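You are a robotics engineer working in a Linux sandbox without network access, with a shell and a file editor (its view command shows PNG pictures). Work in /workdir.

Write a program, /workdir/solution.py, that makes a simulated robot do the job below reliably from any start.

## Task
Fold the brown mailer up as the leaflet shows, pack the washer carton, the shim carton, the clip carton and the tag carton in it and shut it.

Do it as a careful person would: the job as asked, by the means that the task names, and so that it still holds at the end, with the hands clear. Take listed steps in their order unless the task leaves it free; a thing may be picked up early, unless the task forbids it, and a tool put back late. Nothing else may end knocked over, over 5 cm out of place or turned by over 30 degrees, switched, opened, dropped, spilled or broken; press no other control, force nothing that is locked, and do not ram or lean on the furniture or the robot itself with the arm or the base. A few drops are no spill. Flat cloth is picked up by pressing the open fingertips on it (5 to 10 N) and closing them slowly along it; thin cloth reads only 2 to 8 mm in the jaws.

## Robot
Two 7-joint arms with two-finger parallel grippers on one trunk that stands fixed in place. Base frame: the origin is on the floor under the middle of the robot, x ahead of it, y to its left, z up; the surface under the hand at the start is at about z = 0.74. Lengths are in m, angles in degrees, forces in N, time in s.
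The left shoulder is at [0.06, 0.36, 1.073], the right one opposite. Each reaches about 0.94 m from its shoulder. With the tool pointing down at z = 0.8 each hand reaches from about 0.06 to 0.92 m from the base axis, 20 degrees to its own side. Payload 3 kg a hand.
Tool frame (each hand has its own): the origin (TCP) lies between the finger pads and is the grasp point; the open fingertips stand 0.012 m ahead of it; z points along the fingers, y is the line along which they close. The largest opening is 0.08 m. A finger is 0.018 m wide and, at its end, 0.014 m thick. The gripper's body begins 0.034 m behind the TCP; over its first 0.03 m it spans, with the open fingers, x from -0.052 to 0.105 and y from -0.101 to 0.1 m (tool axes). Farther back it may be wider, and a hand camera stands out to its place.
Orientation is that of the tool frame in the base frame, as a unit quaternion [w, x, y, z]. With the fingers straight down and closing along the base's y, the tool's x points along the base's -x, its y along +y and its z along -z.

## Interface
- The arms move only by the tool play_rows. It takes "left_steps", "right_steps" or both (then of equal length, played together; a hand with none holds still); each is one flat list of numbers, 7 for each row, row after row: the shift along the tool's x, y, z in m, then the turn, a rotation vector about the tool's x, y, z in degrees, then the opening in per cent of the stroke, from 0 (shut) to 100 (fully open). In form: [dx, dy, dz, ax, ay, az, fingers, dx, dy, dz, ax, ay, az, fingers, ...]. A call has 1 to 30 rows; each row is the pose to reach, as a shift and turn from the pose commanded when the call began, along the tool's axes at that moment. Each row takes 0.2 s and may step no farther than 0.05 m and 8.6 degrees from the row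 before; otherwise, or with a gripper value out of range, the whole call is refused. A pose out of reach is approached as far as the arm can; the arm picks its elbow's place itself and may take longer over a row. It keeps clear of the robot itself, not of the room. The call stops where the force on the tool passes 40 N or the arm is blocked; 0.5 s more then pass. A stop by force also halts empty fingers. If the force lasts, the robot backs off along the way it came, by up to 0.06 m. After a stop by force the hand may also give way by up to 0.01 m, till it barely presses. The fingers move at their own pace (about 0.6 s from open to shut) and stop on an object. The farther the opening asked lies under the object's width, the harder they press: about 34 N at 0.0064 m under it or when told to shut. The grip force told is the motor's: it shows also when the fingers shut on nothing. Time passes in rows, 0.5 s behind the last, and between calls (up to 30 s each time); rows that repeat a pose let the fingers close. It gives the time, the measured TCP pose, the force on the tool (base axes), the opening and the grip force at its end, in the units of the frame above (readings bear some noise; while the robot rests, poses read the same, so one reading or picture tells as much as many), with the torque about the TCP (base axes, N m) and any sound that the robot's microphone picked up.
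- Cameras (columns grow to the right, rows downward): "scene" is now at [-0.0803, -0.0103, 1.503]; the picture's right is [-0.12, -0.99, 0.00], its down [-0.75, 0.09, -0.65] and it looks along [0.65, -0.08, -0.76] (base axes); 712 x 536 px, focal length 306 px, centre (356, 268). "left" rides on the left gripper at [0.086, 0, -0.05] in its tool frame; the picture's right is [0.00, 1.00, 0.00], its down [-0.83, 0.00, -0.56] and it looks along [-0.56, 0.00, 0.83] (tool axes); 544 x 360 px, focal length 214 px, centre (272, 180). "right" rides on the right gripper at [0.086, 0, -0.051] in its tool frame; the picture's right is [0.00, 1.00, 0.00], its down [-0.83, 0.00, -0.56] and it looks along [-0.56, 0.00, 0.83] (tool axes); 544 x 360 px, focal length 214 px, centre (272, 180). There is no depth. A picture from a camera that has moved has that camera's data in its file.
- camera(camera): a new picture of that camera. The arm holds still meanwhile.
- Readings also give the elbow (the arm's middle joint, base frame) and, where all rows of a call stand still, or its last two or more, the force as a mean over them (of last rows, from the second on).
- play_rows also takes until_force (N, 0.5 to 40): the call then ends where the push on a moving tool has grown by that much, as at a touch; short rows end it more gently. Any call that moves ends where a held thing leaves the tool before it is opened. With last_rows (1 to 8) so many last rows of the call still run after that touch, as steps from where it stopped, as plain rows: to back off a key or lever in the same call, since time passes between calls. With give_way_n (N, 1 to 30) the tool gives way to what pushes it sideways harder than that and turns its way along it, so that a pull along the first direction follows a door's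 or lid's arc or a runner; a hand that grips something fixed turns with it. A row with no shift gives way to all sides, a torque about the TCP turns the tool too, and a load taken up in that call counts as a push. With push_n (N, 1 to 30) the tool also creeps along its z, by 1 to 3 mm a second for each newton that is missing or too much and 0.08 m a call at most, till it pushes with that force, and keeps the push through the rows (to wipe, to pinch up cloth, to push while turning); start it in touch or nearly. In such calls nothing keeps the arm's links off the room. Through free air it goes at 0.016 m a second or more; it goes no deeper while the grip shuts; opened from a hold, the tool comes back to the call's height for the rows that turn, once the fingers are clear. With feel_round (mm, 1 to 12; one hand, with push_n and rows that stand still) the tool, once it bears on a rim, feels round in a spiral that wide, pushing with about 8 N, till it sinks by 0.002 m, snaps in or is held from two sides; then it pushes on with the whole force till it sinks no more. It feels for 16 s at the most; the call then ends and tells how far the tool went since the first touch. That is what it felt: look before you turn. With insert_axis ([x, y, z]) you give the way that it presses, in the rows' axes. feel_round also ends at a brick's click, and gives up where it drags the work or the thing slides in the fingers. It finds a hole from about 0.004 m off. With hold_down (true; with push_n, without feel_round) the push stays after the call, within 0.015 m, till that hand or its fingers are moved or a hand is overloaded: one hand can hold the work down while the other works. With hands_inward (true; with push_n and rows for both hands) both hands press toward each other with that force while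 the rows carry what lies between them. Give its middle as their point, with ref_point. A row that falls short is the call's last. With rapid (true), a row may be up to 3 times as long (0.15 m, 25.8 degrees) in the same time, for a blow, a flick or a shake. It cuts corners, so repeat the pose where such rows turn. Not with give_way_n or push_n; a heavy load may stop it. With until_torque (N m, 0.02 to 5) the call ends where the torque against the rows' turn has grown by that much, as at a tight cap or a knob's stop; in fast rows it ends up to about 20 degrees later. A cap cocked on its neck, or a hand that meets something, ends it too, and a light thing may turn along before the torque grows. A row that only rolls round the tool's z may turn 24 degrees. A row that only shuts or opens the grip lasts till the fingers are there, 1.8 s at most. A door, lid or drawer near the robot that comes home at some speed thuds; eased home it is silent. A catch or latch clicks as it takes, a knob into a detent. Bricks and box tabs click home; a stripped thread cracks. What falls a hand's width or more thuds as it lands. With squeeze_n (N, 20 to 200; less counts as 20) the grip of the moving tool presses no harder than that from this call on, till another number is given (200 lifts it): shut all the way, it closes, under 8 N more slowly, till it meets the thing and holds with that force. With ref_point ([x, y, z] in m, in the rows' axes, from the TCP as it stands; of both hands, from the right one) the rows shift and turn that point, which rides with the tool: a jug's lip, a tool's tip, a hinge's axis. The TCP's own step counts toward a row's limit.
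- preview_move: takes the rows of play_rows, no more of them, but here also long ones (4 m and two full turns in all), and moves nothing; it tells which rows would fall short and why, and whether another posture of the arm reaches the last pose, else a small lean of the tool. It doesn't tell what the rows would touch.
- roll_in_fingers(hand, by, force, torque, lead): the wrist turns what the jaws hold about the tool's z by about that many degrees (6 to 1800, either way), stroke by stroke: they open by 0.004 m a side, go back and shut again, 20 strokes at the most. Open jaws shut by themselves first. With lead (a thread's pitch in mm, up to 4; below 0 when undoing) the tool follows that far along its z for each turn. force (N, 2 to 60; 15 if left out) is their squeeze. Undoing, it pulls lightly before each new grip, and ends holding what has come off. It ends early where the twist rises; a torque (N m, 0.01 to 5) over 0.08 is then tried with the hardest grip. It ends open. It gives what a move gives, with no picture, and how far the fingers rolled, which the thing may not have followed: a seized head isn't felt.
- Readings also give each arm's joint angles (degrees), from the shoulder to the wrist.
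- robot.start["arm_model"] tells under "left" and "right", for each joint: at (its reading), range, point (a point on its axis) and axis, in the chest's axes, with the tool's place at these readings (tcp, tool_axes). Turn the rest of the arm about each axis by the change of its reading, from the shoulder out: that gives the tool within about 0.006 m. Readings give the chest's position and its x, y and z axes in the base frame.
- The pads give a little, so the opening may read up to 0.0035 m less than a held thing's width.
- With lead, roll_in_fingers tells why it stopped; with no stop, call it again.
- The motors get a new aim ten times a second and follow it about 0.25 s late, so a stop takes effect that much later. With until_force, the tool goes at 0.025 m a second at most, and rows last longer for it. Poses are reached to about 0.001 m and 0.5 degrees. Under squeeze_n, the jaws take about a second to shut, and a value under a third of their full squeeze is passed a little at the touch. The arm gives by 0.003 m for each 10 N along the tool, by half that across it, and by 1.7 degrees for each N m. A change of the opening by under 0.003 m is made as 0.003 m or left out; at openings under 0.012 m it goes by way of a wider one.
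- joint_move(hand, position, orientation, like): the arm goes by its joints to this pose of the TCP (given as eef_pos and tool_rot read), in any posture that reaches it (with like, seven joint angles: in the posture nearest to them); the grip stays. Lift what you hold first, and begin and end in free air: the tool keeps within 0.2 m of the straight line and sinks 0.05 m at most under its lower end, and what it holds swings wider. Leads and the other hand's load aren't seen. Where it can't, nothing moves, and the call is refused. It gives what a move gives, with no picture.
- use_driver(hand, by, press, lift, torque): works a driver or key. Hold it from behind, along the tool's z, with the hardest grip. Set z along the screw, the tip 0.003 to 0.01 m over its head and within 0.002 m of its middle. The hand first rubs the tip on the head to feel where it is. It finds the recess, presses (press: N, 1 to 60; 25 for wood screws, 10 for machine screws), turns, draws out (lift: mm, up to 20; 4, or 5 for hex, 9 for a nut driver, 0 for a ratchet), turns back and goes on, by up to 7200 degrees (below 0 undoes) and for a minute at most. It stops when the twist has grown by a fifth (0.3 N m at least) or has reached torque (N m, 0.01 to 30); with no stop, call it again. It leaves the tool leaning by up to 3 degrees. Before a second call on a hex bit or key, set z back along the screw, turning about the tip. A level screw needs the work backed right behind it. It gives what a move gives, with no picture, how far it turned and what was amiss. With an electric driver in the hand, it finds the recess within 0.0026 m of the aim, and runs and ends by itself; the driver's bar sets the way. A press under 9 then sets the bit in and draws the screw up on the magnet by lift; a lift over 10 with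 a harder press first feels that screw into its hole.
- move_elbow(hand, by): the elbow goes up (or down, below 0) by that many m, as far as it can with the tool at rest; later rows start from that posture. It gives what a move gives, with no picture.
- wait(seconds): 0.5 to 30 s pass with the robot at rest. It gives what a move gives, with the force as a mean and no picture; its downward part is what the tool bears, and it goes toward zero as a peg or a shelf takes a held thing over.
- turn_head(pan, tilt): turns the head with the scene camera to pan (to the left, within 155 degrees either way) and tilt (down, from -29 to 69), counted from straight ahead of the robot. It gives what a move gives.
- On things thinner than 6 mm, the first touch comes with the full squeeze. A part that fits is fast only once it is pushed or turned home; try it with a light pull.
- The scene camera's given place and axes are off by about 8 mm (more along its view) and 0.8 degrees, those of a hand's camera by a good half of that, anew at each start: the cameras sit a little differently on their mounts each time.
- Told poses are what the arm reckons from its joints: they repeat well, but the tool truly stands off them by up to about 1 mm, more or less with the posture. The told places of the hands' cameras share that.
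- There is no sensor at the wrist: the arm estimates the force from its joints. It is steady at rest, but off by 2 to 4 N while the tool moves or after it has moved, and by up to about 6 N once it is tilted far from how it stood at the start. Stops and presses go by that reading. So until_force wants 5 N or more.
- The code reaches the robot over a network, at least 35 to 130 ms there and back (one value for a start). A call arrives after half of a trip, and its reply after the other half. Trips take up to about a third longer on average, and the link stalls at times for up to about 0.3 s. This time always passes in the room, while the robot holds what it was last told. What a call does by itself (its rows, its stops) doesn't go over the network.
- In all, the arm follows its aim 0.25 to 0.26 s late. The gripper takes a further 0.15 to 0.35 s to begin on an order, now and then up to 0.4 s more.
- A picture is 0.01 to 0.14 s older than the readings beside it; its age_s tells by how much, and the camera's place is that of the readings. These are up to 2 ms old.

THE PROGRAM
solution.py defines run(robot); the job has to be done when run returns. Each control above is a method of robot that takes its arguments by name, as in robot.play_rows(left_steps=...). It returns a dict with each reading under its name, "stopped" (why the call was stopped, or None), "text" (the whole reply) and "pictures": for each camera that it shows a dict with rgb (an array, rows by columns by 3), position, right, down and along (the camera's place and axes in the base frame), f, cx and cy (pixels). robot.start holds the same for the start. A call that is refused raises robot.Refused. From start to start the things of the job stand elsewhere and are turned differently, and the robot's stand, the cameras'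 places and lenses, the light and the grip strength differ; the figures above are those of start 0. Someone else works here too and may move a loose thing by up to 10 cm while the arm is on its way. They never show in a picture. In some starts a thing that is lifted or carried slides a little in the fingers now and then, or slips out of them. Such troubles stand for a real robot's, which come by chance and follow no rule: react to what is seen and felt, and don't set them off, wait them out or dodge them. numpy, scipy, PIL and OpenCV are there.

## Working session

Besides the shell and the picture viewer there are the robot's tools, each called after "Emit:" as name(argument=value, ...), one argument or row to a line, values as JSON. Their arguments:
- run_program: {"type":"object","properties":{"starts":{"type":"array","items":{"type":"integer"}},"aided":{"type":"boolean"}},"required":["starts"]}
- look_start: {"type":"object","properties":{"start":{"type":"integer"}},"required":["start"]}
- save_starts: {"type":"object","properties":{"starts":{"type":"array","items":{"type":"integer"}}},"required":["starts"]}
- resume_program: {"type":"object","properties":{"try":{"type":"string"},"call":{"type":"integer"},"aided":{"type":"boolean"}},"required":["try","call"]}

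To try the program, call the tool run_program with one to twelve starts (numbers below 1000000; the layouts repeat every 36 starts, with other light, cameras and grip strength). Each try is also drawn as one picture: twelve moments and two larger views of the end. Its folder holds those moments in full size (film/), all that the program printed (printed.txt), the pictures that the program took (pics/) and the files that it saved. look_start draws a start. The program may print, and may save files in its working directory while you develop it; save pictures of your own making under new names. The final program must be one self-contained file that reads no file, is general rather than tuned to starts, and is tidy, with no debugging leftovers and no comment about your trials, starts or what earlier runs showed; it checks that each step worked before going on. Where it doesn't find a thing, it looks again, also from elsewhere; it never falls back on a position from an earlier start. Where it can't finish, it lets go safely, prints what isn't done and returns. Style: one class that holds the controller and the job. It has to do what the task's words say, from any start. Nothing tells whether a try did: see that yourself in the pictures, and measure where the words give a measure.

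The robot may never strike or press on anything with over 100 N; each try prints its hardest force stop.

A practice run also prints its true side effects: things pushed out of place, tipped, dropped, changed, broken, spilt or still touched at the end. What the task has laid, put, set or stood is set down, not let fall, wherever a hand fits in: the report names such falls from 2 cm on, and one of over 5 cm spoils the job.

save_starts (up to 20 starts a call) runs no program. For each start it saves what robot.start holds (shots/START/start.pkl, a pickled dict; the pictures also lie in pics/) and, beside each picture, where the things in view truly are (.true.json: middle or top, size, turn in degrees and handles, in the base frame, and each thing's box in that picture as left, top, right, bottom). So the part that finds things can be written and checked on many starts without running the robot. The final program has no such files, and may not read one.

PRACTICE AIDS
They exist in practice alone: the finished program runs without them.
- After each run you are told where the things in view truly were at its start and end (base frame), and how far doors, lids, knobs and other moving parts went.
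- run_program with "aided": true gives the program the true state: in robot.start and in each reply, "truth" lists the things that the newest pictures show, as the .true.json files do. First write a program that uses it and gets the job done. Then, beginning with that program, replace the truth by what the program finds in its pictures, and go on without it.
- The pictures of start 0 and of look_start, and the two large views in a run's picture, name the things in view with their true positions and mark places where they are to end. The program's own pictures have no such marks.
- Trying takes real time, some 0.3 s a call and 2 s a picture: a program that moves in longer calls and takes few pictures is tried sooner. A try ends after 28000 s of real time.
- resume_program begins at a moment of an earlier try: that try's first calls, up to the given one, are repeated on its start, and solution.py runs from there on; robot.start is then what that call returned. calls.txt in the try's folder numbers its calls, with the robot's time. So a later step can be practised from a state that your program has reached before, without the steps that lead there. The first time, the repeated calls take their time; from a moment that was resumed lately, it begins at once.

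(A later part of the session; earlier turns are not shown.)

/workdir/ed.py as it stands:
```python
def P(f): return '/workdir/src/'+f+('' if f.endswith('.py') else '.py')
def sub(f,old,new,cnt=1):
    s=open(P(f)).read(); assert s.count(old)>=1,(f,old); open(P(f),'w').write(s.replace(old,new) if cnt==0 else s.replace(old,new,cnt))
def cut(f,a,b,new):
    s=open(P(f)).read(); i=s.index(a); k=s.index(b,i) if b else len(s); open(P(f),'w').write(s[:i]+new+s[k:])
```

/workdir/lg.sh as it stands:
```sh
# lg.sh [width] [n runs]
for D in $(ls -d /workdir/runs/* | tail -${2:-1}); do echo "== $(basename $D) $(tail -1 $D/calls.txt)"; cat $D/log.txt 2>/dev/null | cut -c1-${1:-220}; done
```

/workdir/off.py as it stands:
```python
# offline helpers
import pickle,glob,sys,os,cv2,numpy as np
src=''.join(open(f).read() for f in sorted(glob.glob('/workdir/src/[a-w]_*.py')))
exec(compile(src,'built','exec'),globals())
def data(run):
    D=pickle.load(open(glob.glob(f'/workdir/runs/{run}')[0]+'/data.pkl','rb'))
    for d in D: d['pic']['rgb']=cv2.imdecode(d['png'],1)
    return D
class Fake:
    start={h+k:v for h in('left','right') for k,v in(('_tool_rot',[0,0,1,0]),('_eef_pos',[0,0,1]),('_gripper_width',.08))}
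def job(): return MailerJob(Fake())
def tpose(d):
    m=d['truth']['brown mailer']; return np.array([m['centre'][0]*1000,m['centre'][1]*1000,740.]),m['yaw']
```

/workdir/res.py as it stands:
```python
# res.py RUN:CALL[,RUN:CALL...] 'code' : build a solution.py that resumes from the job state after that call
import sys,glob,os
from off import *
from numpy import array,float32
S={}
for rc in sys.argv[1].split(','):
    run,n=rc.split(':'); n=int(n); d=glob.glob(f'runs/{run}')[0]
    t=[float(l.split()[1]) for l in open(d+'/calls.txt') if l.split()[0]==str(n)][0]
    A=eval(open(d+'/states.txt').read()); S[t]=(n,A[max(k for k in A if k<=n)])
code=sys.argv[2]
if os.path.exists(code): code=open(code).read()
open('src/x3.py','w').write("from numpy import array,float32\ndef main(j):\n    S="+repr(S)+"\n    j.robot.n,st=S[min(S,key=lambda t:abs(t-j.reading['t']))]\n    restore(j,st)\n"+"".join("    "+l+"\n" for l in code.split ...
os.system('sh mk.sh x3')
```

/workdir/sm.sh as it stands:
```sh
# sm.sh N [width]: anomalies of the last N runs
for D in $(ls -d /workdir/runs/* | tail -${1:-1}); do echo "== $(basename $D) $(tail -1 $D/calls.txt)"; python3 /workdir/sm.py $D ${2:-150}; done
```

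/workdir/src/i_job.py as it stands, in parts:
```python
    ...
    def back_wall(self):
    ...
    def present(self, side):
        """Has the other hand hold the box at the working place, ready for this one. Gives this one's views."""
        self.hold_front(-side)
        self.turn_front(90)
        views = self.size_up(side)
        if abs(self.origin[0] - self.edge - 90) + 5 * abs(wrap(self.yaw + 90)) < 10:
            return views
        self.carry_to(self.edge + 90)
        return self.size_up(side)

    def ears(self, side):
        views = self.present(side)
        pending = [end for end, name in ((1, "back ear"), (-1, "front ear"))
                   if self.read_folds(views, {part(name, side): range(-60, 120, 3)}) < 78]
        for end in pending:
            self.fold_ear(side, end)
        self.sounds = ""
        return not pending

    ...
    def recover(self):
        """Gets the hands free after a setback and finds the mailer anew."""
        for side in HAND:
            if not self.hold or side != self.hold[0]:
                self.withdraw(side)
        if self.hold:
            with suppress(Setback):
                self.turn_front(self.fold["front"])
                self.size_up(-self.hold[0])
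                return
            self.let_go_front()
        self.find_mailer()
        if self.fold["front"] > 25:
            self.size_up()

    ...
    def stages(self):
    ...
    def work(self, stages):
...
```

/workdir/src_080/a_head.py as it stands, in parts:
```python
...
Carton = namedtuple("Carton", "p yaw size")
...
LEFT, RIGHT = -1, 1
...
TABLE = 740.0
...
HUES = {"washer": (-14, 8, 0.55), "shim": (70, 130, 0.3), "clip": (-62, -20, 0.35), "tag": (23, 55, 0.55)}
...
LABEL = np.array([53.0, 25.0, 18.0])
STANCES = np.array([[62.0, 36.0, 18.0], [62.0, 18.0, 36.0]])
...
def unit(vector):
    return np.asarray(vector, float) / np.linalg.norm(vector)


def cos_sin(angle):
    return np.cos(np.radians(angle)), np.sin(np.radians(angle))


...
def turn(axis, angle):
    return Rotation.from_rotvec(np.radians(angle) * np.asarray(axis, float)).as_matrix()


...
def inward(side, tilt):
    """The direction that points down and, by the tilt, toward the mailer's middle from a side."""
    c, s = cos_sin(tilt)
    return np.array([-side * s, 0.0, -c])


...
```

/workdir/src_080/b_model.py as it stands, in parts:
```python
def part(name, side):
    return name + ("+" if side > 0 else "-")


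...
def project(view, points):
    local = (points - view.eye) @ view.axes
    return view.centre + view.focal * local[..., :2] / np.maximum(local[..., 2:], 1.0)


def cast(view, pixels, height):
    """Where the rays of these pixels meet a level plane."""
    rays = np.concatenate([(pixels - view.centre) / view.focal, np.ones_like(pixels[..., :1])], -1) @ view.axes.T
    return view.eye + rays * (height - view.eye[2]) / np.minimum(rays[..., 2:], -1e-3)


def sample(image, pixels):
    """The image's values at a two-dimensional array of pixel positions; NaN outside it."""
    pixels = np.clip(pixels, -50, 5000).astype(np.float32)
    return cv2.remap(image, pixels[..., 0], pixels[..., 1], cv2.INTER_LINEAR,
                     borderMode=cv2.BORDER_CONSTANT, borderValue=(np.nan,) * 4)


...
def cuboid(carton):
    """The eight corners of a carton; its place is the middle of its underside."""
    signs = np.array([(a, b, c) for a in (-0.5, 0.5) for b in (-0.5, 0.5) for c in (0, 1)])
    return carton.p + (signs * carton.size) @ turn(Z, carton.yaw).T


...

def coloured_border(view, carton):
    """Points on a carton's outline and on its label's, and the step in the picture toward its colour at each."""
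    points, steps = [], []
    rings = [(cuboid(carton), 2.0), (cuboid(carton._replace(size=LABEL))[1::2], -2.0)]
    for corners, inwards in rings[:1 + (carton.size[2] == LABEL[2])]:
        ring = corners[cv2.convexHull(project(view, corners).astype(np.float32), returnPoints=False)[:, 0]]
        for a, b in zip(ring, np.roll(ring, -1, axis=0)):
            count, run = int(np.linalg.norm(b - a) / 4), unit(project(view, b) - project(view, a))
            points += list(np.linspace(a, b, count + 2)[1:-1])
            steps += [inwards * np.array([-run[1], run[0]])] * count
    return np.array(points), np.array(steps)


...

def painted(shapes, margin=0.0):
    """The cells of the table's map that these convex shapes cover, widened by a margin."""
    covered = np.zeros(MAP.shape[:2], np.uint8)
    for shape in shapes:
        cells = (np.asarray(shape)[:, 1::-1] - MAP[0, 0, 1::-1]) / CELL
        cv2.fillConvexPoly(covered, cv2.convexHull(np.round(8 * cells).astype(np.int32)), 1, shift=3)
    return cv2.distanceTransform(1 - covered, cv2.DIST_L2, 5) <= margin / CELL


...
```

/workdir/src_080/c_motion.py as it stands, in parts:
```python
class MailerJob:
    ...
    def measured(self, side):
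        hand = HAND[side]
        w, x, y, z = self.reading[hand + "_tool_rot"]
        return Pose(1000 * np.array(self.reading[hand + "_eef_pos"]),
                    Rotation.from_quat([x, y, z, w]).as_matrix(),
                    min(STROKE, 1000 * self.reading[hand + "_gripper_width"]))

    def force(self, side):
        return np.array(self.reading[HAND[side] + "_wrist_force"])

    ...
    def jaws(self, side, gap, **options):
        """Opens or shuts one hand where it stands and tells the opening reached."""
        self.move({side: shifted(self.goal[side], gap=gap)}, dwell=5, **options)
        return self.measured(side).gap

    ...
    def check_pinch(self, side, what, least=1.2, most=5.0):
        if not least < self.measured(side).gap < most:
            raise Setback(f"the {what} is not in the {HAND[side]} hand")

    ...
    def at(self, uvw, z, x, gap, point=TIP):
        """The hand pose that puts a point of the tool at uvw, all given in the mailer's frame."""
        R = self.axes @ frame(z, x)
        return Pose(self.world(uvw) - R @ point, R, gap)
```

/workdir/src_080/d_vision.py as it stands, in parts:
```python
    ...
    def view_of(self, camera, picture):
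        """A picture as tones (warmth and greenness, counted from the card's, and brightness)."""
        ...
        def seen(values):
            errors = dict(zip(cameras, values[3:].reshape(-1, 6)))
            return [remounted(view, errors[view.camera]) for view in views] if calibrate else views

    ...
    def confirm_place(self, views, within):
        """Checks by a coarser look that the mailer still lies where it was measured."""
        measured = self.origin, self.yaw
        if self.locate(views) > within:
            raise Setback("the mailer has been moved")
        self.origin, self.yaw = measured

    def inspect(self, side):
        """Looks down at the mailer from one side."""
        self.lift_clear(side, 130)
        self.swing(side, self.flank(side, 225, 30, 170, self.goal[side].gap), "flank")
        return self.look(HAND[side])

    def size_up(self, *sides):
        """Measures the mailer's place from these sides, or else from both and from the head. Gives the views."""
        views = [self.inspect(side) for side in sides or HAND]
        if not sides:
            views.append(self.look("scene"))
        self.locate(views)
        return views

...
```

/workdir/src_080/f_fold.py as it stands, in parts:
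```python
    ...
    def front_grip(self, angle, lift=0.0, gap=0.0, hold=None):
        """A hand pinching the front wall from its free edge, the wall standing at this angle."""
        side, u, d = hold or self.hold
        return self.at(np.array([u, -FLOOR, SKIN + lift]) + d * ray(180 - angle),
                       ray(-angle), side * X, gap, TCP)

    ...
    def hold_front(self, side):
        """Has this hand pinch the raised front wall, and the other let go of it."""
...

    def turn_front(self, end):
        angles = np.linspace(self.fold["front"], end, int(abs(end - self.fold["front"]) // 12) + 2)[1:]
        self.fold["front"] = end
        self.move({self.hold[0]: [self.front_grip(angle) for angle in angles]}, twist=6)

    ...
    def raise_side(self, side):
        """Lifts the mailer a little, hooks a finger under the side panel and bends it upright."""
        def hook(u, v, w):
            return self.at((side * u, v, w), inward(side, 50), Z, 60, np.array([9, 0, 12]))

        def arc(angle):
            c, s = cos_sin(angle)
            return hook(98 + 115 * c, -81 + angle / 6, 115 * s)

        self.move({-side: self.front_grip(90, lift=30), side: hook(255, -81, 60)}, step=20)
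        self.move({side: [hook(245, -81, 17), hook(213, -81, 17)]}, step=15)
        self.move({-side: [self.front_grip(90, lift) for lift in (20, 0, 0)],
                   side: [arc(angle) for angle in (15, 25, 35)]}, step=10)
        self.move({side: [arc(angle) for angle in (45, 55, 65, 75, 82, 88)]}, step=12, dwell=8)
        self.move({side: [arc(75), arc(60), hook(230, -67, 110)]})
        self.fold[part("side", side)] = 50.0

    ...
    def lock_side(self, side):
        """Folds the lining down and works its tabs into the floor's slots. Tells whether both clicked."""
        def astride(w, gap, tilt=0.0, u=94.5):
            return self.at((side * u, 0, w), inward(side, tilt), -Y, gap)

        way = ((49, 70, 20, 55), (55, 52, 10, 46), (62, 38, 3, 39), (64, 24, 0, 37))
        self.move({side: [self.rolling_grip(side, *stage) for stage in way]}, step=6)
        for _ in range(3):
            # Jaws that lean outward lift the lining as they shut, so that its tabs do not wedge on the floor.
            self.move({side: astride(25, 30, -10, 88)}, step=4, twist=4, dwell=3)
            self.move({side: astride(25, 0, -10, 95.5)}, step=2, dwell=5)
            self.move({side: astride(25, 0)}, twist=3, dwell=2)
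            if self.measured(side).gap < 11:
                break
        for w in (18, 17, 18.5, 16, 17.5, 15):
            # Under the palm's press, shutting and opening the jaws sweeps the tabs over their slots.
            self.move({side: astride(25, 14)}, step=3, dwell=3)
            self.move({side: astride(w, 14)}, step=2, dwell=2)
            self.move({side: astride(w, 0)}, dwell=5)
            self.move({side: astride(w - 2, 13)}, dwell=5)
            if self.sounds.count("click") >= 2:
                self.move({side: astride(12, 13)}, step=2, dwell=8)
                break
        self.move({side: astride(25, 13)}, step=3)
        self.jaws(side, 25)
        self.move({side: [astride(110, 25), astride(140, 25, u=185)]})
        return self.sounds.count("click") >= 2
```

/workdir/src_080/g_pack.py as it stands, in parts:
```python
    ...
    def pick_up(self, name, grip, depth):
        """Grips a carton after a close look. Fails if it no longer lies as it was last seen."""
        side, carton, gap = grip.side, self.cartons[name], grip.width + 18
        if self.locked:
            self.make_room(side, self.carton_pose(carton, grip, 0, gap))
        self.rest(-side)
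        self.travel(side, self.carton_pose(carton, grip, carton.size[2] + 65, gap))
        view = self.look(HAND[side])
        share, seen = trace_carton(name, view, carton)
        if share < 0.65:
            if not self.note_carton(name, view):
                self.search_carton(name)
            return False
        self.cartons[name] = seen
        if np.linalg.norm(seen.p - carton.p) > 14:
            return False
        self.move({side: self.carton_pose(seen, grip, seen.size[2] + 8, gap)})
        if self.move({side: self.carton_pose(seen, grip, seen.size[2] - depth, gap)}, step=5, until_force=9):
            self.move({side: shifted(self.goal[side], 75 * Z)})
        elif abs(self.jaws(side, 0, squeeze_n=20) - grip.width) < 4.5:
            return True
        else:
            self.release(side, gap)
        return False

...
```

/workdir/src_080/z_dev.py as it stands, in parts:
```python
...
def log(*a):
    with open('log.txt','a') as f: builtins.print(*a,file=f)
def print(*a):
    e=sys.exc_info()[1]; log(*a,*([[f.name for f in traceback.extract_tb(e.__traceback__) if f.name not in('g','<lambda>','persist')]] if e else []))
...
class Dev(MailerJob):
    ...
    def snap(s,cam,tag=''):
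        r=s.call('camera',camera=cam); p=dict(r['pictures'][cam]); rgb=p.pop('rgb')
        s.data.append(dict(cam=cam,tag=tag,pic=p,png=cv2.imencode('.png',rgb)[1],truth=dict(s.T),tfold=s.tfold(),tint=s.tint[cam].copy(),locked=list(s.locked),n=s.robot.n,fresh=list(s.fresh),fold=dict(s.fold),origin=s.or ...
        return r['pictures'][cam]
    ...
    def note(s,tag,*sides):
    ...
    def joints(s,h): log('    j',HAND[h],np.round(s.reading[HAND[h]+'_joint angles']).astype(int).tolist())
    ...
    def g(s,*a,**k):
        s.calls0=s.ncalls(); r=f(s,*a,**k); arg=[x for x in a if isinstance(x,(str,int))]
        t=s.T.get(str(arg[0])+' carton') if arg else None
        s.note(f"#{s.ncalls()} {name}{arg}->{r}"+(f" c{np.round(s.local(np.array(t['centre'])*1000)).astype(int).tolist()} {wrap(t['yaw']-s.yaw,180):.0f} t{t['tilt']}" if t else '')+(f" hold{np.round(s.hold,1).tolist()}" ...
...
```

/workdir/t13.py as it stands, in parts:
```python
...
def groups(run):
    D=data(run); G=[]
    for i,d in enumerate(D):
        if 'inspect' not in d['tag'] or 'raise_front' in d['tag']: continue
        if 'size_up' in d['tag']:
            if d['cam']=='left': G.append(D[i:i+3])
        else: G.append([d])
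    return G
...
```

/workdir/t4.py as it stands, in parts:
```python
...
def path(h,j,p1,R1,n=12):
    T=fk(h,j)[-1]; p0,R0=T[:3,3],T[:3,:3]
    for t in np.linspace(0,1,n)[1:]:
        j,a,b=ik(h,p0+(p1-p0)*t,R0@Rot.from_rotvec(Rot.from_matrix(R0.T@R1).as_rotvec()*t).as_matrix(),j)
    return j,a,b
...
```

View /workdir/m1.png

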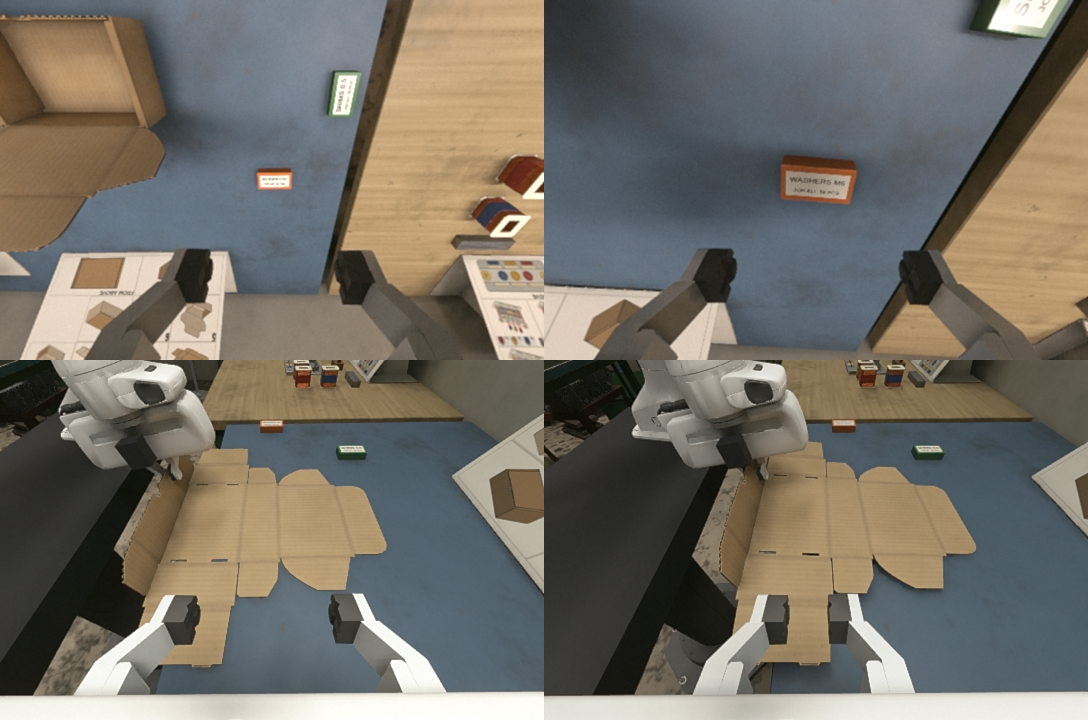

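```bash
cd /workdir && python3 - <<'E'
from off import *
from numpy import array,float32
A=eval(open('runs/082_start136/states.txt').read()); print(A[291]['cartons']['washer'])
ims=[cv2.imread(f'runs/082_start135/film/{n}.png') for n in ('08_228s','09_272s')]; print(ims[0].shape)
h,w=ims[0].shape[:2]
cv2.imwrite('m1.png',np.hstack([cv2.resize(m[int(h*.2):int(h*.75),int(w*.25):int(w*.8)],None,fx=2,fy=2,interpolation=cv2.INTER_CUBIC) for m in ims]))
E
grep -h -o "c\[[-0-9]*, [-0-9]*, \(1[5-9]\|[23][0-9]\)\] [-0-9]* t[0-9]*" runs/0[678]*/log.txt | sort | uniq -c | head; grep -l "c\[[-0-9]*, [-0-9]*, 1[5-9]\] [-0-9]* t[89]" runs/*/log.txt
```

```text
Carton(p=array([656.9584053 , 232.21440364, 740.        ]), yaw=np.float64(96.54943118312269), size=array([62., 18., 36.]))
(400, 640, 3)
      1 c[-16, 23, 34] 85 t90
      1 c[37, -36, 21] -1 t18
```

View /workdir/m1.png

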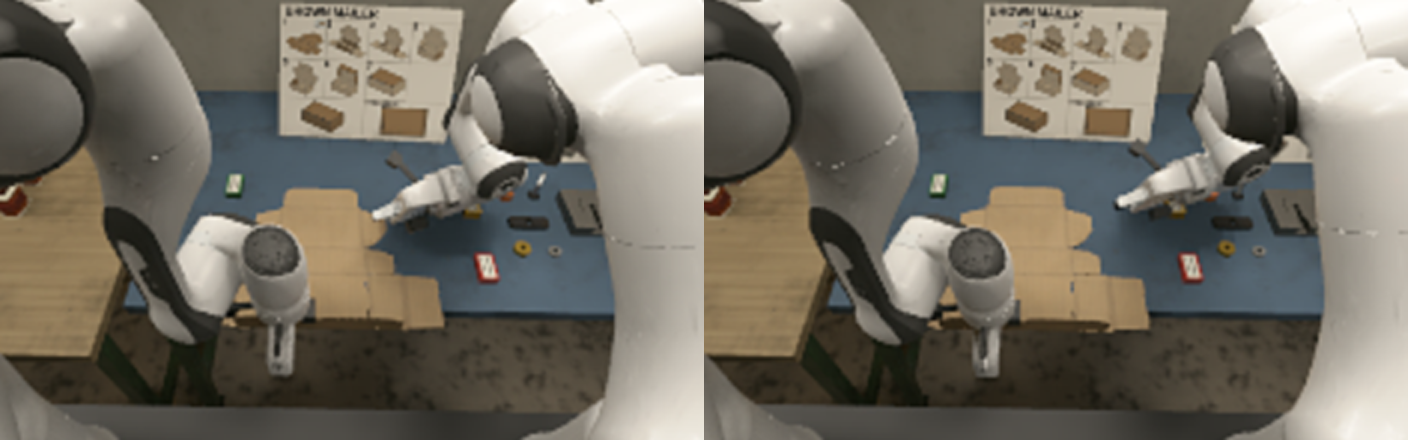

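```bash
cd /workdir && cat > r2.txt <<'E'
j.k=2
mv=j.move
def move(ways,*a,**k):
    f=sys._getframe(1).f_code.co_name
    if f=='raise_back' and LEFT in ways and isinstance(ways[LEFT],list) and len(ways[LEFT])==3:
        for p in ways[LEFT]:
            mv({LEFT:p,RIGHT:ways[RIGHT]},dwell=1); j.snap('right'); j.snap('scene'); j.note('tip',LEFT); log('   G',j.reading['left_grasp_force'],np.round(j.measured(LEFT).p-j.goal[LEFT].p,1)); j.joints(LEFT)
        return
    r=mv(ways,*a,**k)
    if f in('carry_to','turn_front'): j.snap('scene'); j.note(f,LEFT)
    return r
j.move=move
j.back_wall()
E
python3 res.py 082_start135:120 r2.txt
```

```text
(no output)
```

Emit:
resume_program(
  try="082_start135",
  call=120,
  aided=true,
)

```text
start 135: the program ran to its end; ended at 231 s after 18 calls; force stops 0; side effects: mailer front is still touched; picture: runs/083_start135/film.png
truly, at the start (base frame, m): brown mailer middle [0.479, 0.005, 0.741], turned -97.0 degrees; washer carton middle [0.428, 0.274, 0.749], turned 67.0 degrees; brown mailer inside top [0.483, 0.005, 0.743], turned -97.0 degrees; shim carton middle [0.64, 0.198, 0.749], turned 5.0 degrees; clip carton middle [0.438, -0.313, 0.749], turned -136.0 degrees; tag carton middle [0.613, -0.329, 0.749], turned 90.0 degrees; brown mailer right inner wall middle [0.454, -0.192, 0.741], turned to 0.0 degrees (shut 90.0, open 0.0); brown mailer right back ear middle [0.552, -0.126, 0.741], turned to 0.0 degrees (shut 90.0, open 0.0); brown mailer right wall top middle [0.458, -0.158, 0.741], turned to 0.0 degrees (shut 90.0, open 0.0); brown mailer right outer wall middle [0.462, -0.124, 0.741], turned to -0.0 degrees (shut 90.0, open 0.0); brown mailer right lid wing middle [0.644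, -0.127, 0.741], turned to 0.0 degrees (shut 90.0, open 0.0); brown mailer left inner wall middle [0.505, 0.203, 0.741], turned to 0.0 degrees (shut 90.0, open 0.0); brown mailer left back ear middle [0.583, 0.114, 0.741], turned to 0.0 degrees (shut 90.0, open 0.0); brown mailer left wall top middle [0.5, 0.169, 0.741], turned to 0.0 degrees (shut 90.0, open 0.0); brown mailer right front ear middle [0.375, -0.103, 0.741], turned to -0.0 degrees (shut 90.0, open 0.0); brown mailer left outer wall middle [0.496, 0.134, 0.741], turned to -0.0 degrees (shut 90.0, open 0.0)
truly, at the end (base frame, m): brown mailer middle [0.368, 0.0, 0.742], turned -90.0 degrees; washer carton middle [0.477, 0.332, 0.749], turned 0.0 degrees; brown mailer inside top [0.372, 0.0, 0.743], turned -90.0 degrees; shim carton middle [0.66, 0.197, 0.749], turned 0.0 degrees; clip carton middle [0.44, -0.332, 0.749], turned -180.0 degrees; tag carton middle [0.612, -0.332, 0.749], turned -180.0 degrees; brown mailer front wall middle [0.303, 0.0, 0.772], turned to 80.0 degrees (shut 90.0, open 0.0); brown mailer left front ear middle [0.304, 0.121, 0.771], turned to 0.1 degrees (shut 90.0, open 0.0); brown mailer left outer wall middle [0.368, 0.13, 0.742], turned to 0.1 degrees (shut 90.0, open 0.0); brown mailer right back ear middle [0.456, -0.122, 0.742], turned to 0.0 degrees (shut 90.0, open 0.0); brown mailer right lid wing middle [0.547, -0.111, 0.742], turned to -0.1 degrees (shut 90.0, open 0.0); brown mailer left wall top middle [0.368, 0.165, 0.742], turned to -0.0 degrees (shut 90.0, open 0.0); brown mailer back wall middle [0.458, 0.0, 0.742], turned to -0.3 degrees (shut 90.0, open 0.0); brown mailer lid middle [0.547, -0.001, 0.742], turned to 0.1 degrees (shut 90.0, open 0.0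); brown mailer left inner wall middle [0.368, 0.199, 0.742], turned to -0.0 degrees (shut 90.0, open 0.0); brown mailer right outer wall middle [0.367, -0.13, 0.742], turned to 0.0 degrees (shut 90.0, open 0.0)
truly, parts that move: brown mailer right inner wall turns from 90 (shut) to 0 (open) degrees: 0 at the start, 0 to 0 on the way, -0 at the end; brown mailer right back ear turns from 90 (shut) to 0 (open) degrees: 0 at the start, 0 to 0 on the way, 0 at the end; brown mailer right wall top turns from 90 (shut) to 0 (open) degrees: 0 at the start, 0 to 0 on the way, -0 at the end; brown mailer right outer wall turns from 90 (shut) to 0 (open) degrees: -0 at the start, -0 to -0 on the way, 0 at the end; brown mailer right lid wing turns from 90 (shut) to 0 (open) degrees: 0 at the start, -0.1 to 0 on the way, -0.1 at the end; brown mailer left inner wall turns from 90 (shut) to 0 (open) degrees: 0 at the start, 0 to 0 on the way, -0 at the end; brown mailer left back ear turns from 90 (shut) to 0 (open) degrees: 0 at the start, 0 to 0.4 on the way, 0.3 at the end; brown mailer left wall top turns from 90 (shut) to 0 (open) degrees: 0 at the start, 0 to 0 on the way, -0 at the end
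```

```bash
cd /workdir && sh lg.sh 170
```

```text
== 083_start135 138 231.4 s camera
217 turn_front l:[-57.9, -67.5, 41.9] g2.9 F[0, 2, 3] | m[0, 0, 2] 0 t0 fw=80
219 carry_to l:[-57.8, -66.3, 41.5] g2.9 F[0, 0, 1] | m[1, 0, 2] 0 t1 fw=80
   locate 2.5 bare/agree 0/165 err[-0.7, 1.5] -0.3
224 tip l:[-57.4, -66.9, 33.4] g2.9 F[1, -1, 3] | m[1, -1, 5] 0 t12 fw=92
   G 31.3 [-1.5 -0.3 -0.5]
    j left [46, 15, -2, 154, -64, 7, 17]
225 tip l:[-57.6, -64.4, 26.2] g2.9 F[2, 0, 4] | m[1, -2, 8] 0 t23 fw=102
   G 31.3 [-1.  -0.1 -0.1]
    j left [46, 17, -3, 153, -66, 6, 19]
227 tip l:[-57.9, -60.0, 17.7] g2.9 F[0, 0, 3] | m[0, 3, 2] 0 t0 fw=80
   G 30.9 [-0.8  0.3 -0.1]
    j left [47, 19, -5, 151, -70, 5, 22]
SETBACK the lid wing is not in the right hand ['back_wall', 'raise_back', 'check_pinch'] # 137
231 fail l:[-57.9, -60.2, 17.8] g2.9 F[2, 2, 3] r:[100.6, 133.1, 93.8] g0.0 F[3, 1, -2] | m[0, 3, 2] 0 t0 fw=80
    j left [47, 19, -5, 151, -69, 6, 22]
    j right [33, 40, -28, 122, 88, 98, 80]
```

```bash
cd /workdir && cat > lk.py <<'E'
import glob,re,sys,numpy as np
R=[]
for r in sorted(sum((glob.glob(f'runs/{p}*') for p in sys.argv[1:]),[])):
    try: L=open(r+'/log.txt').read().split('\n')
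    except Exception: continue
    rows=[]; seen=set(); pre=None
    for l in L:
        m=re.match(r'\s+#\d+ \[(.*?)\] tab u(\S+) w(\S+) tip\[(.*?)\] g(\S+) F\[(.*?)\] G(\S+) H\[(.*?)\]',l)
        if m: rows.append([eval('['+x+']') for x in m.groups()])
        m=re.match(r'\d+ #\d+ raise_side\[(-?1)\].*hold\[(.*?)\] \| m\[(.*?)\] (\S+) t(\d+)',l)
        if m: pre=m.groups(); rows=[]
        m=re.match(r'\d+ #\d+ lock_side\[(-?1)\]->(\w+)',l); sb='Setback' in l and 'lock_side' in l
        if (m or sb) and pre and pre[0] not in seen:
            s=int(pre[0]); seen.add(pre[0]); mm=eval('['+pre[2]+']')
            k=next((i for i,x in enumerate(rows) if i>2 and x[4][0]>12.5 and x[5+1][0]<12),None)
            if k is None: k=len(rows)-1
            n=sum(1 for x in rows[k:] if x[4][0]<12 or x[6][0]>15)
            R.append((s*mm[0],r[5:],s,mm,pre[4],s*rows[3][7][0],rows[3][6][0],k,rows[k][1][0],rows[k][4][0],n,m.group(2) if m else 'STOP'))
for x in sorted(R,key=lambda x:x[8]): print(x[1][:3],x[1][9:],'s%d'%x[2],'m',x[3],'H',x[5],'G',round(x[6]),'k',x[7],'tab',x[8],'g',x[9],'n',x[10],x[11] if x[11]!='True' else '')
E
python3 lk.py 074 076 081 082 | awk '{printf "%s%s", $0, (NR%2?" || ":"\n")}' | tr -d ',' | cut -c1-200
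```

```text
082 131 s1 m [1 -2 2] H -5 G 18 k 4 tab 82.8 g 15.0 n 9 False || 082 130 s1 m [2 1 3] H 0 G 35 k 4 tab 83.4 g 14.7 n 2 
081 127 s-1 m [-1 0 2] H -3 G 26 k 4 tab 83.7 g 14.4 n 3  || 081 123 s-1 m [-1 -1 2] H 0 G 27 k 4 tab 83.9 g 14.6 n 2 
076 118 s-1 m [1 -1 2] H 1 G 23 k 4 tab 84.1 g 14.6 n 2  || 081 121 s1 m [0 0 3] H -2 G 21 k 4 tab 84.1 g 14.8 n 2 
081 124 s-1 m [0 0 2] H -4 G 30 k 4 tab 84.2 g 14.1 n 1  || 081 127 s1 m [0 0 2] H -2 G 24 k 4 tab 84.2 g 14.4 n 2 
074 52 s-1 m [-1 1 2] H -2 G 20 k 4 tab 84.5 g 13.9 n 2  || 074 57 s-1 m [0 0 2] H -3 G 28 k 4 tab 84.5 g 14.2 n 1 
081 126 s1 m [1 -1 2] H -3 G 18 k 4 tab 84.6 g 14.1 n 4  || 076 113 s1 m [1 1 3] H -2 G 21 k 4 tab 84.8 g 13.8 n 1 
082 133 s-1 m [-1 -1 3] H -4 G 18 k 4 tab 84.8 g 13.6 n 4  || 074 70 s1 m [1 1 3] H 0 G 36 k 4 tab 84.9 g 14.0 n 2 
076 116 s1 m [0 0 2] H 0 G 23 k 4 tab 84.9 g 14.6 n 2  || 082 130 s-1 m [0 0 2] H 2 G 35 k 4 tab 84.9 g 14.3 n 2 
081 129 s1 m [0 0 5] H -2 G 35 k 4 tab 85.2 g 13.9 n 3  || 076 108 s1 m [-1 2 3] H -4 G 39 k 4 tab 85.3 g 14.1 n 2 
081 123 s1 m [-1 1 2] H 1 G 33 k 4 tab 85.3 g 14.3 n 3  || 081 126 s-1 m [-1 1 2] H -4 G 18 k 4 tab 85.3 g 14.6 n 3 
082 136 s1 m [1 1 8] H -3 G 38 k 4 tab 85.3 g 14.4 n 1  || 076 109 s-1 m [0 0 2] H -3 G 35 k 4 tab 85.4 g 14.0 n 2 
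081 122 s1 m [1 1 4] H -3 G 37 k 4 tab 85.6 g 14.1 n 1  || 076 112 s-1 m [0 -1 2] H -3 G 32 k 4 tab 85.7 g 14.1 n 4 
076 116 s-1 m [2 0 2] H 1 G 28 k 4 tab 85.8 g 14.3 n 1  || 076 108 s-1 m [0 1 2] H -5 G 39 k 4 tab 86.0 g 14.1 n 2 
082 129 s1 m [1 -1 5] H -1 G 36 k 4 tab 86.0 g 14.2 n 1  || 082 132 s-1 m [1 0 2] H 0 G 25 k 4 tab 86.0 g 14.4 n 1 
082 134 s1 m [1 0 2] H -6 G 38 k 4 tab 86.0 g 14.0 n 0 STOP || 076 114 s1 m [-2 -1 2] H -2 G 33 k 4 tab 86.1 g 14.2 n 2 
076 114 s-1 m [1 1 2] H -3 G 32 k 4 tab 86.1 g 14.2 n 4  || 076 119 s1 m [3 1 3] H -5 G 33 k 4 tab 86.1 g 14.2 n 4 
081 125 s-1 m [-1 0 2] H 1 G 27 k 4 tab 86.1 g 14.3 n 1  || 076 113 s-1 m [2 1 1] H 0 G 25 k 4 tab 86.2 g 14.6 n 1 
076 119 s-1 m [0 0 3] H 2 G 35 k 4 tab 86.3 g 14.2 n 2  || 081 121 s-1 m [2 0 2] H 1 G 26 k 4 tab 86.3 g 14.4 n 1 
081 122 s-1 m [1 0 3] H -1 G 37 k 4 tab 86.3 g 14.1 n 4  || 082 132 s1 m [-2 0 2] H 4 G 30 k 4 tab 86.4 g 14.4 n 1 
076 109 s1 m [0 1 3] H -1 G 41 k 4 tab 86.6 g 14.0 n 2  || 074 39 s-1 m [0 0 2] H -3 G 18 k 4 tab 86.8 g 14.3 n 1 
074 57 s1 m [-1 1 2] H 2 G 33 k 4 tab 86.8 g 14.2 n 1  || 081 128 s-1 m [1 0 2] H -1 G 44 k 4 tab 86.8 g 14.1 n 4 
081 120 s1 m [-1 1 4] H 0 G 42 k 4 tab 87.0 g 14.1 n 6 False || 082 134 s-1 m [1 -1 2] H 4 G 32 k 4 tab 87.0 g 14.0 n 1 
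074 70 s-1 m [1 -1 2] H 0 G 42 k 4 tab 87.1 g 14.0 n 4  || 081 120 s-1 m [2 1 3] H 4 G 42 k 4 tab 87.1 g 14.0 n 1 
081 128 s1 m [-2 0 2] H 5 G 44 k 4 tab 87.2 g 14.1 n 1  || 082 129 s-1 m [2 0 3] H 1 G 42 k 4 tab 87.3 g 13.9 n 6 
081 124 s1 m [-2 0 3] H 2 G 30 k 4 tab 87.4 g 14.3 n 4  || 082 136 s-1 m [1 0 9] H 2 G 38 k 4 tab 87.6 g 14.1 n 1 
076 118 s1 m [-3 1 2] H 3 G 23 k 4 tab 88.0 g 14.6 n 2  || 076 112 s1 m [-3 1 3] H 4 G 40 k 4 tab 89.2 g 14.1 n 6 
074 39 s1 m [-1 0 3] H 2 G 19 k 4 tab 90.0 g 14.3 n 1  || 074 52 s1 m [1 0 2] H 1 G 21 k 4 tab 90.0 g 14.2 n 2 
081 125 s1 m [1 -1 3] H -4 G 27 k 4 tab 90.0 g 14.3 n 4  || 082 131 s-1 m [2 0 4] H -3 G 19 k 4 tab 90.0 g 14.3 n 5 
082 133 s1 m [0 0 2] H -2 G 18 k 4 tab 90.1 g 14.2 n 3  || 
```

```bash
cd /workdir && python3 - <<'E'
from ed import *
cut('b_model','def coloured_border','def painted','''def coloured_border(view, carton, labelled):
    """Points on a carton's outline and on its label's, and the step in the picture toward its colour at each."""
    points, steps = [], []
    rings = [(cuboid(carton), 2.0), (cuboid(carton._replace(size=LABEL))[1::2], -2.0)]
    for corners, inwards in rings[:1 + labelled]:
        ring = corners[cv2.convexHull(project(view, corners).astype(np.float32), returnPoints=False)[:, 0]]
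        for a, b in zip(ring, np.roll(ring, -1, axis=0)):
            count, run = int(np.linalg.norm(b - a) / 4), unit(project(view, b) - project(view, a))
            points += list(np.linspace(a, b, count + 2)[1:-1])
            steps += [inwards * np.array([-run[1], run[0]])] * count
    return np.array(points), np.array(steps)


def fit_border(view, tinge, carton, labelled):
    """Shifts and turns a carton onto the edges of its colour. Tells the share found, less a doubt, and the carton."""
    for shift, swivel, count in ((18, 15, 23), (2, 2, 9)):
        points, steps = coloured_border(view, carton, labelled)
        shifts = np.array([(x, y, 0) for x, y in product(np.linspace(-shift, shift, count), repeat=2)])
        yaws = np.linspace(-swivel, swivel, 11)
        scores = []
        for yaw in yaws:
            pixels = project(view, (points - carton.p) @ turn(Z, yaw).T + carton.p + shifts[:, None])
            rise = np.nan_to_num(sample(tinge, pixels + steps) - sample(tinge, pixels - steps))
            scores.append(np.tanh(rise / 0.15).mean(axis=1))
        score = np.max(scores)
        best, spot = np.nonzero(np.array(scores) >= score - 0.02)
        carton = carton._replace(p=carton.p + shifts[spot].mean(axis=0), yaw=carton.yaw + yaws[best].mean())
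    return score - (0.0 if labelled else 0.2), carton


def trace_carton(name, view, carton):
    """The best fit of a carton near its expected place: label up, label down or on its side."""
    tinge = view.tones[..., :2] @ np.float32(cos_sin(np.mean(HUES[name][:2])))
    return max((fit_border(view, tinge, carton._replace(size=STANCES[stance]), labelled)
                for stance, labelled in ((0, True), (0, False), (1, False))), key=lambda fit: fit[0])


''')
sub('g_pack','if np.linalg.norm(seen.p - carton.p) > 14:','if np.linalg.norm(seen.p - carton.p) > 14 or seen.size[2] != carton.size[2]:')

sub('f_fold','''    def turn_front(self, end):''','''    def reseat_front(self):
        """Sets the held mailer down and takes the front wall anew, since it may have slid in the fingers."""
        side, u, _ = self.hold
        self.check_pinch(side, "front wall")
        with suppress(Setback):
            self.turn_front(self.fold["front"])
        self.jaws(side, 10)
        self.hold = (side, u, 52.0)
        self.move({side: self.front_grip(self.fold["front"], gap=10)}, step=5)
        self.jaws(side, 0)
        self.check_pinch(side, "front wall")

    def turn_front(self, end):''')
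sub('f_fold','''hook(213, -81, 17)]}, step=15)
''','''hook(213, -81, 17)]}, step=15)
        self.check_pinch(-side, "front wall")
''')
sub('f_fold','''        def astride(w, gap, tilt=0.0, u=94.5):
            return self.at((side * u, 0, w), inward(side, tilt), -Y, gap)
''','''        middle = 94.5

        def astride(w, gap, tilt=0.0, out=0.0):
            return self.at((side * (middle + out), 0, w), inward(side, tilt), -Y, gap)
''')
sub('f_fold','''            self.move({side: astride(25, 30, -10, 88)}, step=4, twist=4, dwell=3)
            self.move({side: astride(25, 0, -10, 95.5)}, step=2, dwell=5)
            self.move({side: astride(25, 0)}, twist=3, dwell=2)
''','''            self.move({side: astride(25, 30, -10, -6.5)}, step=4, twist=4, dwell=3)
            unloaded = self.force(-side)
            self.move({side: astride(25, 0, -10, 1)}, step=2, dwell=5)
            self.move({side: astride(25, 0)}, twist=3, dwell=2)
            # Jaws that are off the wall's middle push the box sideways against the holding hand.
            middle -= np.clip((self.force(-side) - unloaded) @ self.axes @ (side * X) / 2.5, -4, 4)
''')
sub('f_fold','astride(140, 25, u=185)','astride(140, 25, out=90)')
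sub('i_job','''        self.present(side)
        if self.fold[part("side", side)] < 30:
''','''        self.hold_front(-side)
        self.turn_front(90)
        if self.fold[part("side", side)] < 30:
            self.present(side)
''')
sub('i_job','''                self.turn_front(self.fold["front"])
                self.size_up(-self.hold[0])
''','''                self.reseat_front()
                self.confirm_place([self.inspect(-self.hold[0])], 25)
''')
E
cat > t2.py <<'E'
from off import *
import time
rng=np.random.default_rng(0); out=[]
for r in sorted(glob.glob('runs/07[46]*')+glob.glob('runs/08[12]*')):
    try: D=data(os.path.basename(r))
    except Exception: continue
    for i,d in enumerate(D):
        if not d['tag'].startswith('pick_up'): continue
        j=job(); j.tint[d['cam']]=d['tint']; j.mount[d['cam']]=d['mount']; v=j.view_of(d['cam'],d['pic'])
        aim=cast(v,np.array([272.,180.]),749)
        name=min(HUES,key=lambda n:np.linalg.norm(np.array(d['truth'][n+' carton']['centre'])*1000-aim)); t=d['truth'][name+' carton']
        if np.linalg.norm(np.array(t['centre'])*1000-aim)>60: continue
        p=np.array([t['centre'][0]*1000,t['centre'][1]*1000,TABLE])
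        c=Carton(p+[*rng.uniform(-7,7,2),0],t['yaw']+rng.uniform(-6,6),STANCES[1]); t0=time.time()
        s,f=trace_carton(name,v,c)
        tinge=v.tones[...,:2]@np.float32(cos_sin(np.mean(HUES[name][:2])))
        out.append((s,f.size[2],np.linalg.norm(f.p-p),time.time()-t0,fit_border(v,tinge,c,False)[0],r[5:],i))
print(len(out),'wrong stance',[o for o in out if o[1]!=18]); print('low',[(round(o[0],2),round(o[4],2),o[5],o[6]) for o in sorted(out)[:6]])
print('err',np.percentile([o[2] for o in out],[50,95,100]),'time',np.mean([o[3] for o in out]),'side score max',max(o[4] for o in out))
E
python3 t2.py
```

```text
233 wrong stance []
low [(np.float32(0.77), np.float32(0.4), '081_start125', 39), (np.float32(0.8), np.float32(0.33), '076_start118', 13), (np.float32(0.81), np.float32(0.47), '081_start123', 40), (np.float32(0.81), np.float32(0.43), '081_start122', 40), (np.float32(0.85), np.float32(0.52), '081_start120', 38), (np.float32(0.86), np.float32(0.49), '076_start118', 37)]
err [1.53006893 3.26211173 3.74893158] time 0.10973885642612441 side score max 0.674987
```

```bash
cd /workdir && cat > r2.txt <<'E'
j.k=2 if j.reading['t']<300 else 8
j.work(j.stages()[j.k:(7 if j.k==2 else 10)])
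E
python3 res.py 082_start135:120,082_start136:291 r2.txt; cat sm.py
```

```text
import sys,re
L=open(sys.argv[1]+'/log.txt').read().split('\n'); W=int(sys.argv[2]); out=[]
mn=[int(m.group(1)) for l in L if (m:=re.search(r'locate [\d.]+ bare/agree \d+/(\d+)',l))]
for l in L:
    l=l.replace('; the commanded pose is now the measured one','').replace('the force on the tool ','').replace(' (the readings are from after the stop)','')
    if m:=re.search(r'#(\d+) lock_side\[(.*?)\]->(\w+)',l): out.append(f"lock{m[2]} #{m[1]} {m[3]} "+' '.join(re.findall(r'[lr]wt=\d+',l)))
    elif m:=re.search(r"#(\d+) stow\['(\w+)'.*?( c\[.*?t\d+) \| (m\[.*?\])",l): out.append(f"{m[2][0]}#{m[1]}{m[3]}".replace(" ","").replace("t0",""))
    elif m:=re.search(r'#(\d+) shut_lid.*',l): out.append(f"shut #{m[1]} "+' '.join(re.findall(r' (l=-?\d+|tf=\d+|[lr]lw=\d+)',l)))
    elif re.search(r'Setback|SETBACK|CRASH|Error|FAIL|False #|Not done|packed and|recover\[|take_wing',l): out.append(l[:W])
    elif 'note' in l and 'click' not in l and not ('held thing' in l): out.append(l[:W])
    elif m:=re.search(r'spot \w+ ([\d.]+)',l):
        if float(m[1])<.8: out.append(l.strip())
    elif l.startswith('   read'):
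        for n,a,b in re.findall(r'([a-z][a-z +-]*)=(-?\d+)/(-?\d+)',l[7:]):
            if abs(int(a)-int(b))>7 and 'side' not in n or (n=='lid' and int(b)>70): out.append(f'read {n} {a}/{b}')
print(' | '.join(out)); print('  least agree',min(mn) if mn else None)
```

Emit:
resume_program(
  try="082_start135",
  call=120,
  aided=true,
)

```text
start 135: the program ran to its end; ended at 531 s after 156 calls; force stops 0; side effects: none; picture: runs/084_start135/film.png
truly, at the start (base frame, m): brown mailer middle [0.479, 0.005, 0.741], turned -97.0 degrees; washer carton middle [0.428, 0.274, 0.749], turned 67.0 degrees; brown mailer inside top [0.483, 0.005, 0.743], turned -97.0 degrees; shim carton middle [0.64, 0.198, 0.749], turned 5.0 degrees; clip carton middle [0.438, -0.313, 0.749], turned -136.0 degrees; tag carton middle [0.613, -0.329, 0.749], turned 90.0 degrees; brown mailer right inner wall middle [0.454, -0.192, 0.741], turned to 0.0 degrees (shut 90.0, open 0.0); brown mailer right back ear middle [0.552, -0.126, 0.741], turned to 0.0 degrees (shut 90.0, open 0.0); brown mailer right wall top middle [0.458, -0.158, 0.741], turned to 0.0 degrees (shut 90.0, open 0.0); brown mailer right outer wall middle [0.462, -0.124, 0.741], turned to -0.0 degrees (shut 90.0, open 0.0); brown mailer right lid wing middle [0.644, -0.127, 0.741], turned to 0.0 degrees (shut 90.0, open 0.0); brown mailer left inner wall middle [0.505, 0.203, 0.741], turned to 0.0 degrees (shut 90.0, open 0.0); brown mailer left back ear middle [0.583, 0.114, 0.741], turned to 0.0 degrees (shut 90.0, open 0.0); brown mailer left wall top middle [0.5, 0.169, 0.741], turned to 0.0 degrees (shut 90.0, open 0.0); brown mailer right front ear middle [0.375, -0.103,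 0.741], turned to -0.0 degrees (shut 90.0, open 0.0); brown mailer left outer wall middle [0.496, 0.134, 0.741], turned to -0.0 degrees (shut 90.0, open 0.0)
truly, at the end (base frame, m): brown mailer middle [0.556, -0.203, 0.797], turned -122.0 degrees; washer carton middle [0.477, 0.332, 0.749], turned 0.0 degrees; brown mailer inside top [0.558, -0.205, 0.793], turned -122.0 degrees; shim carton middle [0.66, 0.197, 0.749], turned 0.0 degrees; clip carton middle [0.44, -0.332, 0.749], turned -180.0 degrees; tag carton middle [0.612, -0.333, 0.749], turned -180.0 degrees; brown mailer front wall middle [0.565, -0.209, 0.863], turned to 90.1 degrees (shut 90.0, open 0.0); brown mailer right front ear middle [0.52, -0.293, 0.837], turned to 89.5 degrees (shut 90.0, open 0.0); brown mailer right inner wall middle [0.533, -0.297, 0.807], turned to 91.1 degrees (shut 90.0, open 0.0); brown mailer right outer wall middle [0.529, -0.303, 0.807], turned to 89.6 degrees (shut 90.0, open 0.0); brown mailer right wall top middle [0.556, -0.316, 0.817], turned to 88.2 degrees (shut 90.0, open 0.0); brown mailer left front ear middle [0.622, -0.133, 0.837], turned to 89.5 degrees (shut 90.0, open 0.0); brown mailer right back ear middle [0.538, -0.305, 0.776], turned to 89.5 degrees (shut 90.0, open 0.0); brown mailer left inner wall middle [0.63, -0.142, 0.807], turned to 91.9 degrees (shut 90.0, open 0.0); brown mailer left outer wall middle [0.634, -0.136, 0.807], turned to 89.6 degrees (shut 90.0, open 0.0); brown mailer left wall top middle [0.657, -0.155, 0.817], turned to 87.4 degrees (shut 90.0, open 0.0)
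truly, parts that move: brown mailer right inner wall turns from 90 (shut) to 0 (open) degrees: 0 at the start, 0 to 114.9 on the way, 91.1 at the end; brown mailer right back ear turns from 90 (shut) to 0 (open) degrees: 0 at the start, -67.9 to 156.7 on the way, 89.5 at the end; brown mailer right wall top turns from 90 (shut) to 0 (open) degrees: 0 at the start, 0 to 99.1 on the way, 88.2 at the end; brown mailer right outer wall turns from 90 (shut) to 0 (open) degrees: -0 at the start, -0 to 90.4 on the way, 89.6 at the end; brown mailer right lid wing turns from 90 (shut) to 0 (open) degrees: 0 at the start, -1.3 to 0.4 on the way, 0.3 at the end; brown mailer left inner wall turns from 90 (shut) to 0 (open) degrees: 0 at the start, 0 to 119 on the way, 91.9 at the end; brown mailer left back ear turns from 90 (shut) to 0 (open) degrees: 0 at the start, -38.7 to 153.8 on the way, 89.5 at the end; brown mailer left wall top turns from 90 (shut) to 0 (open) degrees: 0 at the start, 0 to 99.4 on the way, 87.4 at the end
```

Emit:
resume_program(
  try="082_start136",
  call=291,
  aided=true,
)

```text
start 136: the program ran to its end; ended at 592 s after 42 calls; force stops 0; side effects: none; picture: runs/085_start136/film.png
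truly, at the start (base frame, m): brown mailer middle [0.528, -0.017, 0.741], turned -87.0 degrees; washer carton middle [0.741, 0.211, 0.749], turned 147.0 degrees; brown mailer inside top [0.532, -0.017, 0.743], turned -87.0 degrees; shim carton middle [0.512, 0.3, 0.749], turned 126.0 degrees; clip carton middle [0.502, -0.303, 0.749], turned 147.0 degrees; tag carton middle [0.697, -0.222, 0.749], turned -175.0 degrees; brown mailer right inner wall middle [0.538, -0.216, 0.741], turned to 0.0 degrees (shut 90.0, open 0.0); brown mailer right wall top middle [0.536, -0.182, 0.741], turned to 0.0 degrees (shut 90.0, open 0.0); brown mailer right back ear middle [0.623, -0.134, 0.741], turned to 0.0 degrees (shut 90.0, open 0.0); brown mailer right outer wall middle [0.535, -0.147, 0.741], turned to -0.0 degrees (shut 90.0, open 0.0); knurled nut middle [0.538, -0.415, 0.749], turned -90.0 degrees; heel block middle [0.698, -0.42, 0.75], turned -90.0 degrees; clamp strap middle [0.613, -0.45, 0.746], turned -90.0 degrees; brown mailer right lid wing middle [0.714, -0.118, 0.741], turned to 0.0 degrees (shut 90.0, open 0.0); brown mailer right front ear middle [0.445, -0.143, 0.741], turned to -0.0 degrees (shut 90.0, open 0.0); tee bolt middle [0.698, -0.485, 0.776], turned -90.0 degrees
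truly, at the end (base frame, m): brown mailer middle [0.486, -0.036, 0.741], turned -91.0 degrees; washer carton middle [0.508, -0.001, 0.752], turned 89.0 degrees; brown mailer inside top [0.49, -0.036, 0.743], turned -91.0 degrees; shim carton middle [0.464, 0.0, 0.752], turned 89.0 degrees; clip carton middle [0.504, -0.332, 0.749], turned -180.0 degrees; tag carton middle [0.708, -0.222, 0.749], turned -180.0 degrees; knurled nut middle [0.538, -0.415, 0.749], turned -90.0 degrees; thick washer middle [0.538, -0.485, 0.744], turned -90.0 degrees; brown mailer right lid wing middle [0.558, -0.148, 0.86], turned to 0.8 degrees (shut 90.0, open 0.0); brown mailer right wall top middle [0.484, -0.131, 0.804], turned to 90.9 degrees (shut 90.0, open 0.0); clamp strap middle [0.613, -0.45, 0.746], turned -90.0 degrees; brown mailer right front ear middle [0.451, -0.13, 0.772], turned to 89.5 degrees (shut 90.0, open 0.0); brown mailer right outer wall middle [0.484, -0.134, 0.773], turned to 89.6 degrees (shut 90.0, open 0.0); brown mailer right inner wall middle [0.484, -0.127, 0.773], turned to 88.4 degrees (shut 90.0, open 0.0); die holder middle [0.493, -0.66, 0.749], turned -90.0 degrees; brown mailer left lid wing middle [0.563, 0.073, 0.86], turned to 0.4 degrees (shut 90.0, open 0.0)
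truly, parts that move: brown mailer right inner wall turns from 90 (shut) to 0 (open) degrees: 0 at the start, 0 to 111 on the way, 88.4 at the end; brown mailer right wall top turns from 90 (shut) to 0 (open) degrees: 0 at the start, 0 to 92.9 on the way, 90.9 at the end; brown mailer right back ear turns from 90 (shut) to 0 (open) degrees: 0 at the start, -62 to 154.3 on the way, 89.5 at the end; brown mailer right outer wall turns from 90 (shut) to 0 (open) degrees: -0 at the start, -0 to 91.4 on the way, 89.6 at the end; brown mailer right lid wing turns from 90 (shut) to 0 (open) degrees: 0 at the start, -0.5 to 1.1 on the way, 0.8 at the end; brown mailer right front ear turns from 90 (shut) to 0 (open) degrees: -0 at the start, -0 to 159.2 on the way, 89.5 at the end; brown mailer left inner wall turns from 90 (shut) to 0 (open) degrees: 0 at the start, 0 to 116.4 on the way, 87.2 at the end; brown mailer left wall top turns from 90 (shut) to 0 (open) degrees: 0 at the start, 0 to 99 on the way, 92.1 at the end
```

```bash
cd /workdir && sh sm.sh 2 150 | cut -c1-1200
```

```text
== 084_start135 276 530.9 s joint_move
Setback: the lid wing is not in the right hand ['back_wall', 'raise_back', 'check_pinch'] | 241 #136 recover[]->None hold[-1.0, -56.6, 51.0] | m[0, 0, 2] 0 t0 fw=80 | lock1 #219 True rwt=88 | lock-1 #272 True lwt=88 rwt=88 | The mailer is packed and shut.
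  least agree 44
== 085_start136 333 591.7 s joint_move
w#295c[-272,177,9]2 | w#313c[-35,19,12]0 | s#331c[-35,-25,12]0 | The mailer is packed and shut.
  least agree 183
```

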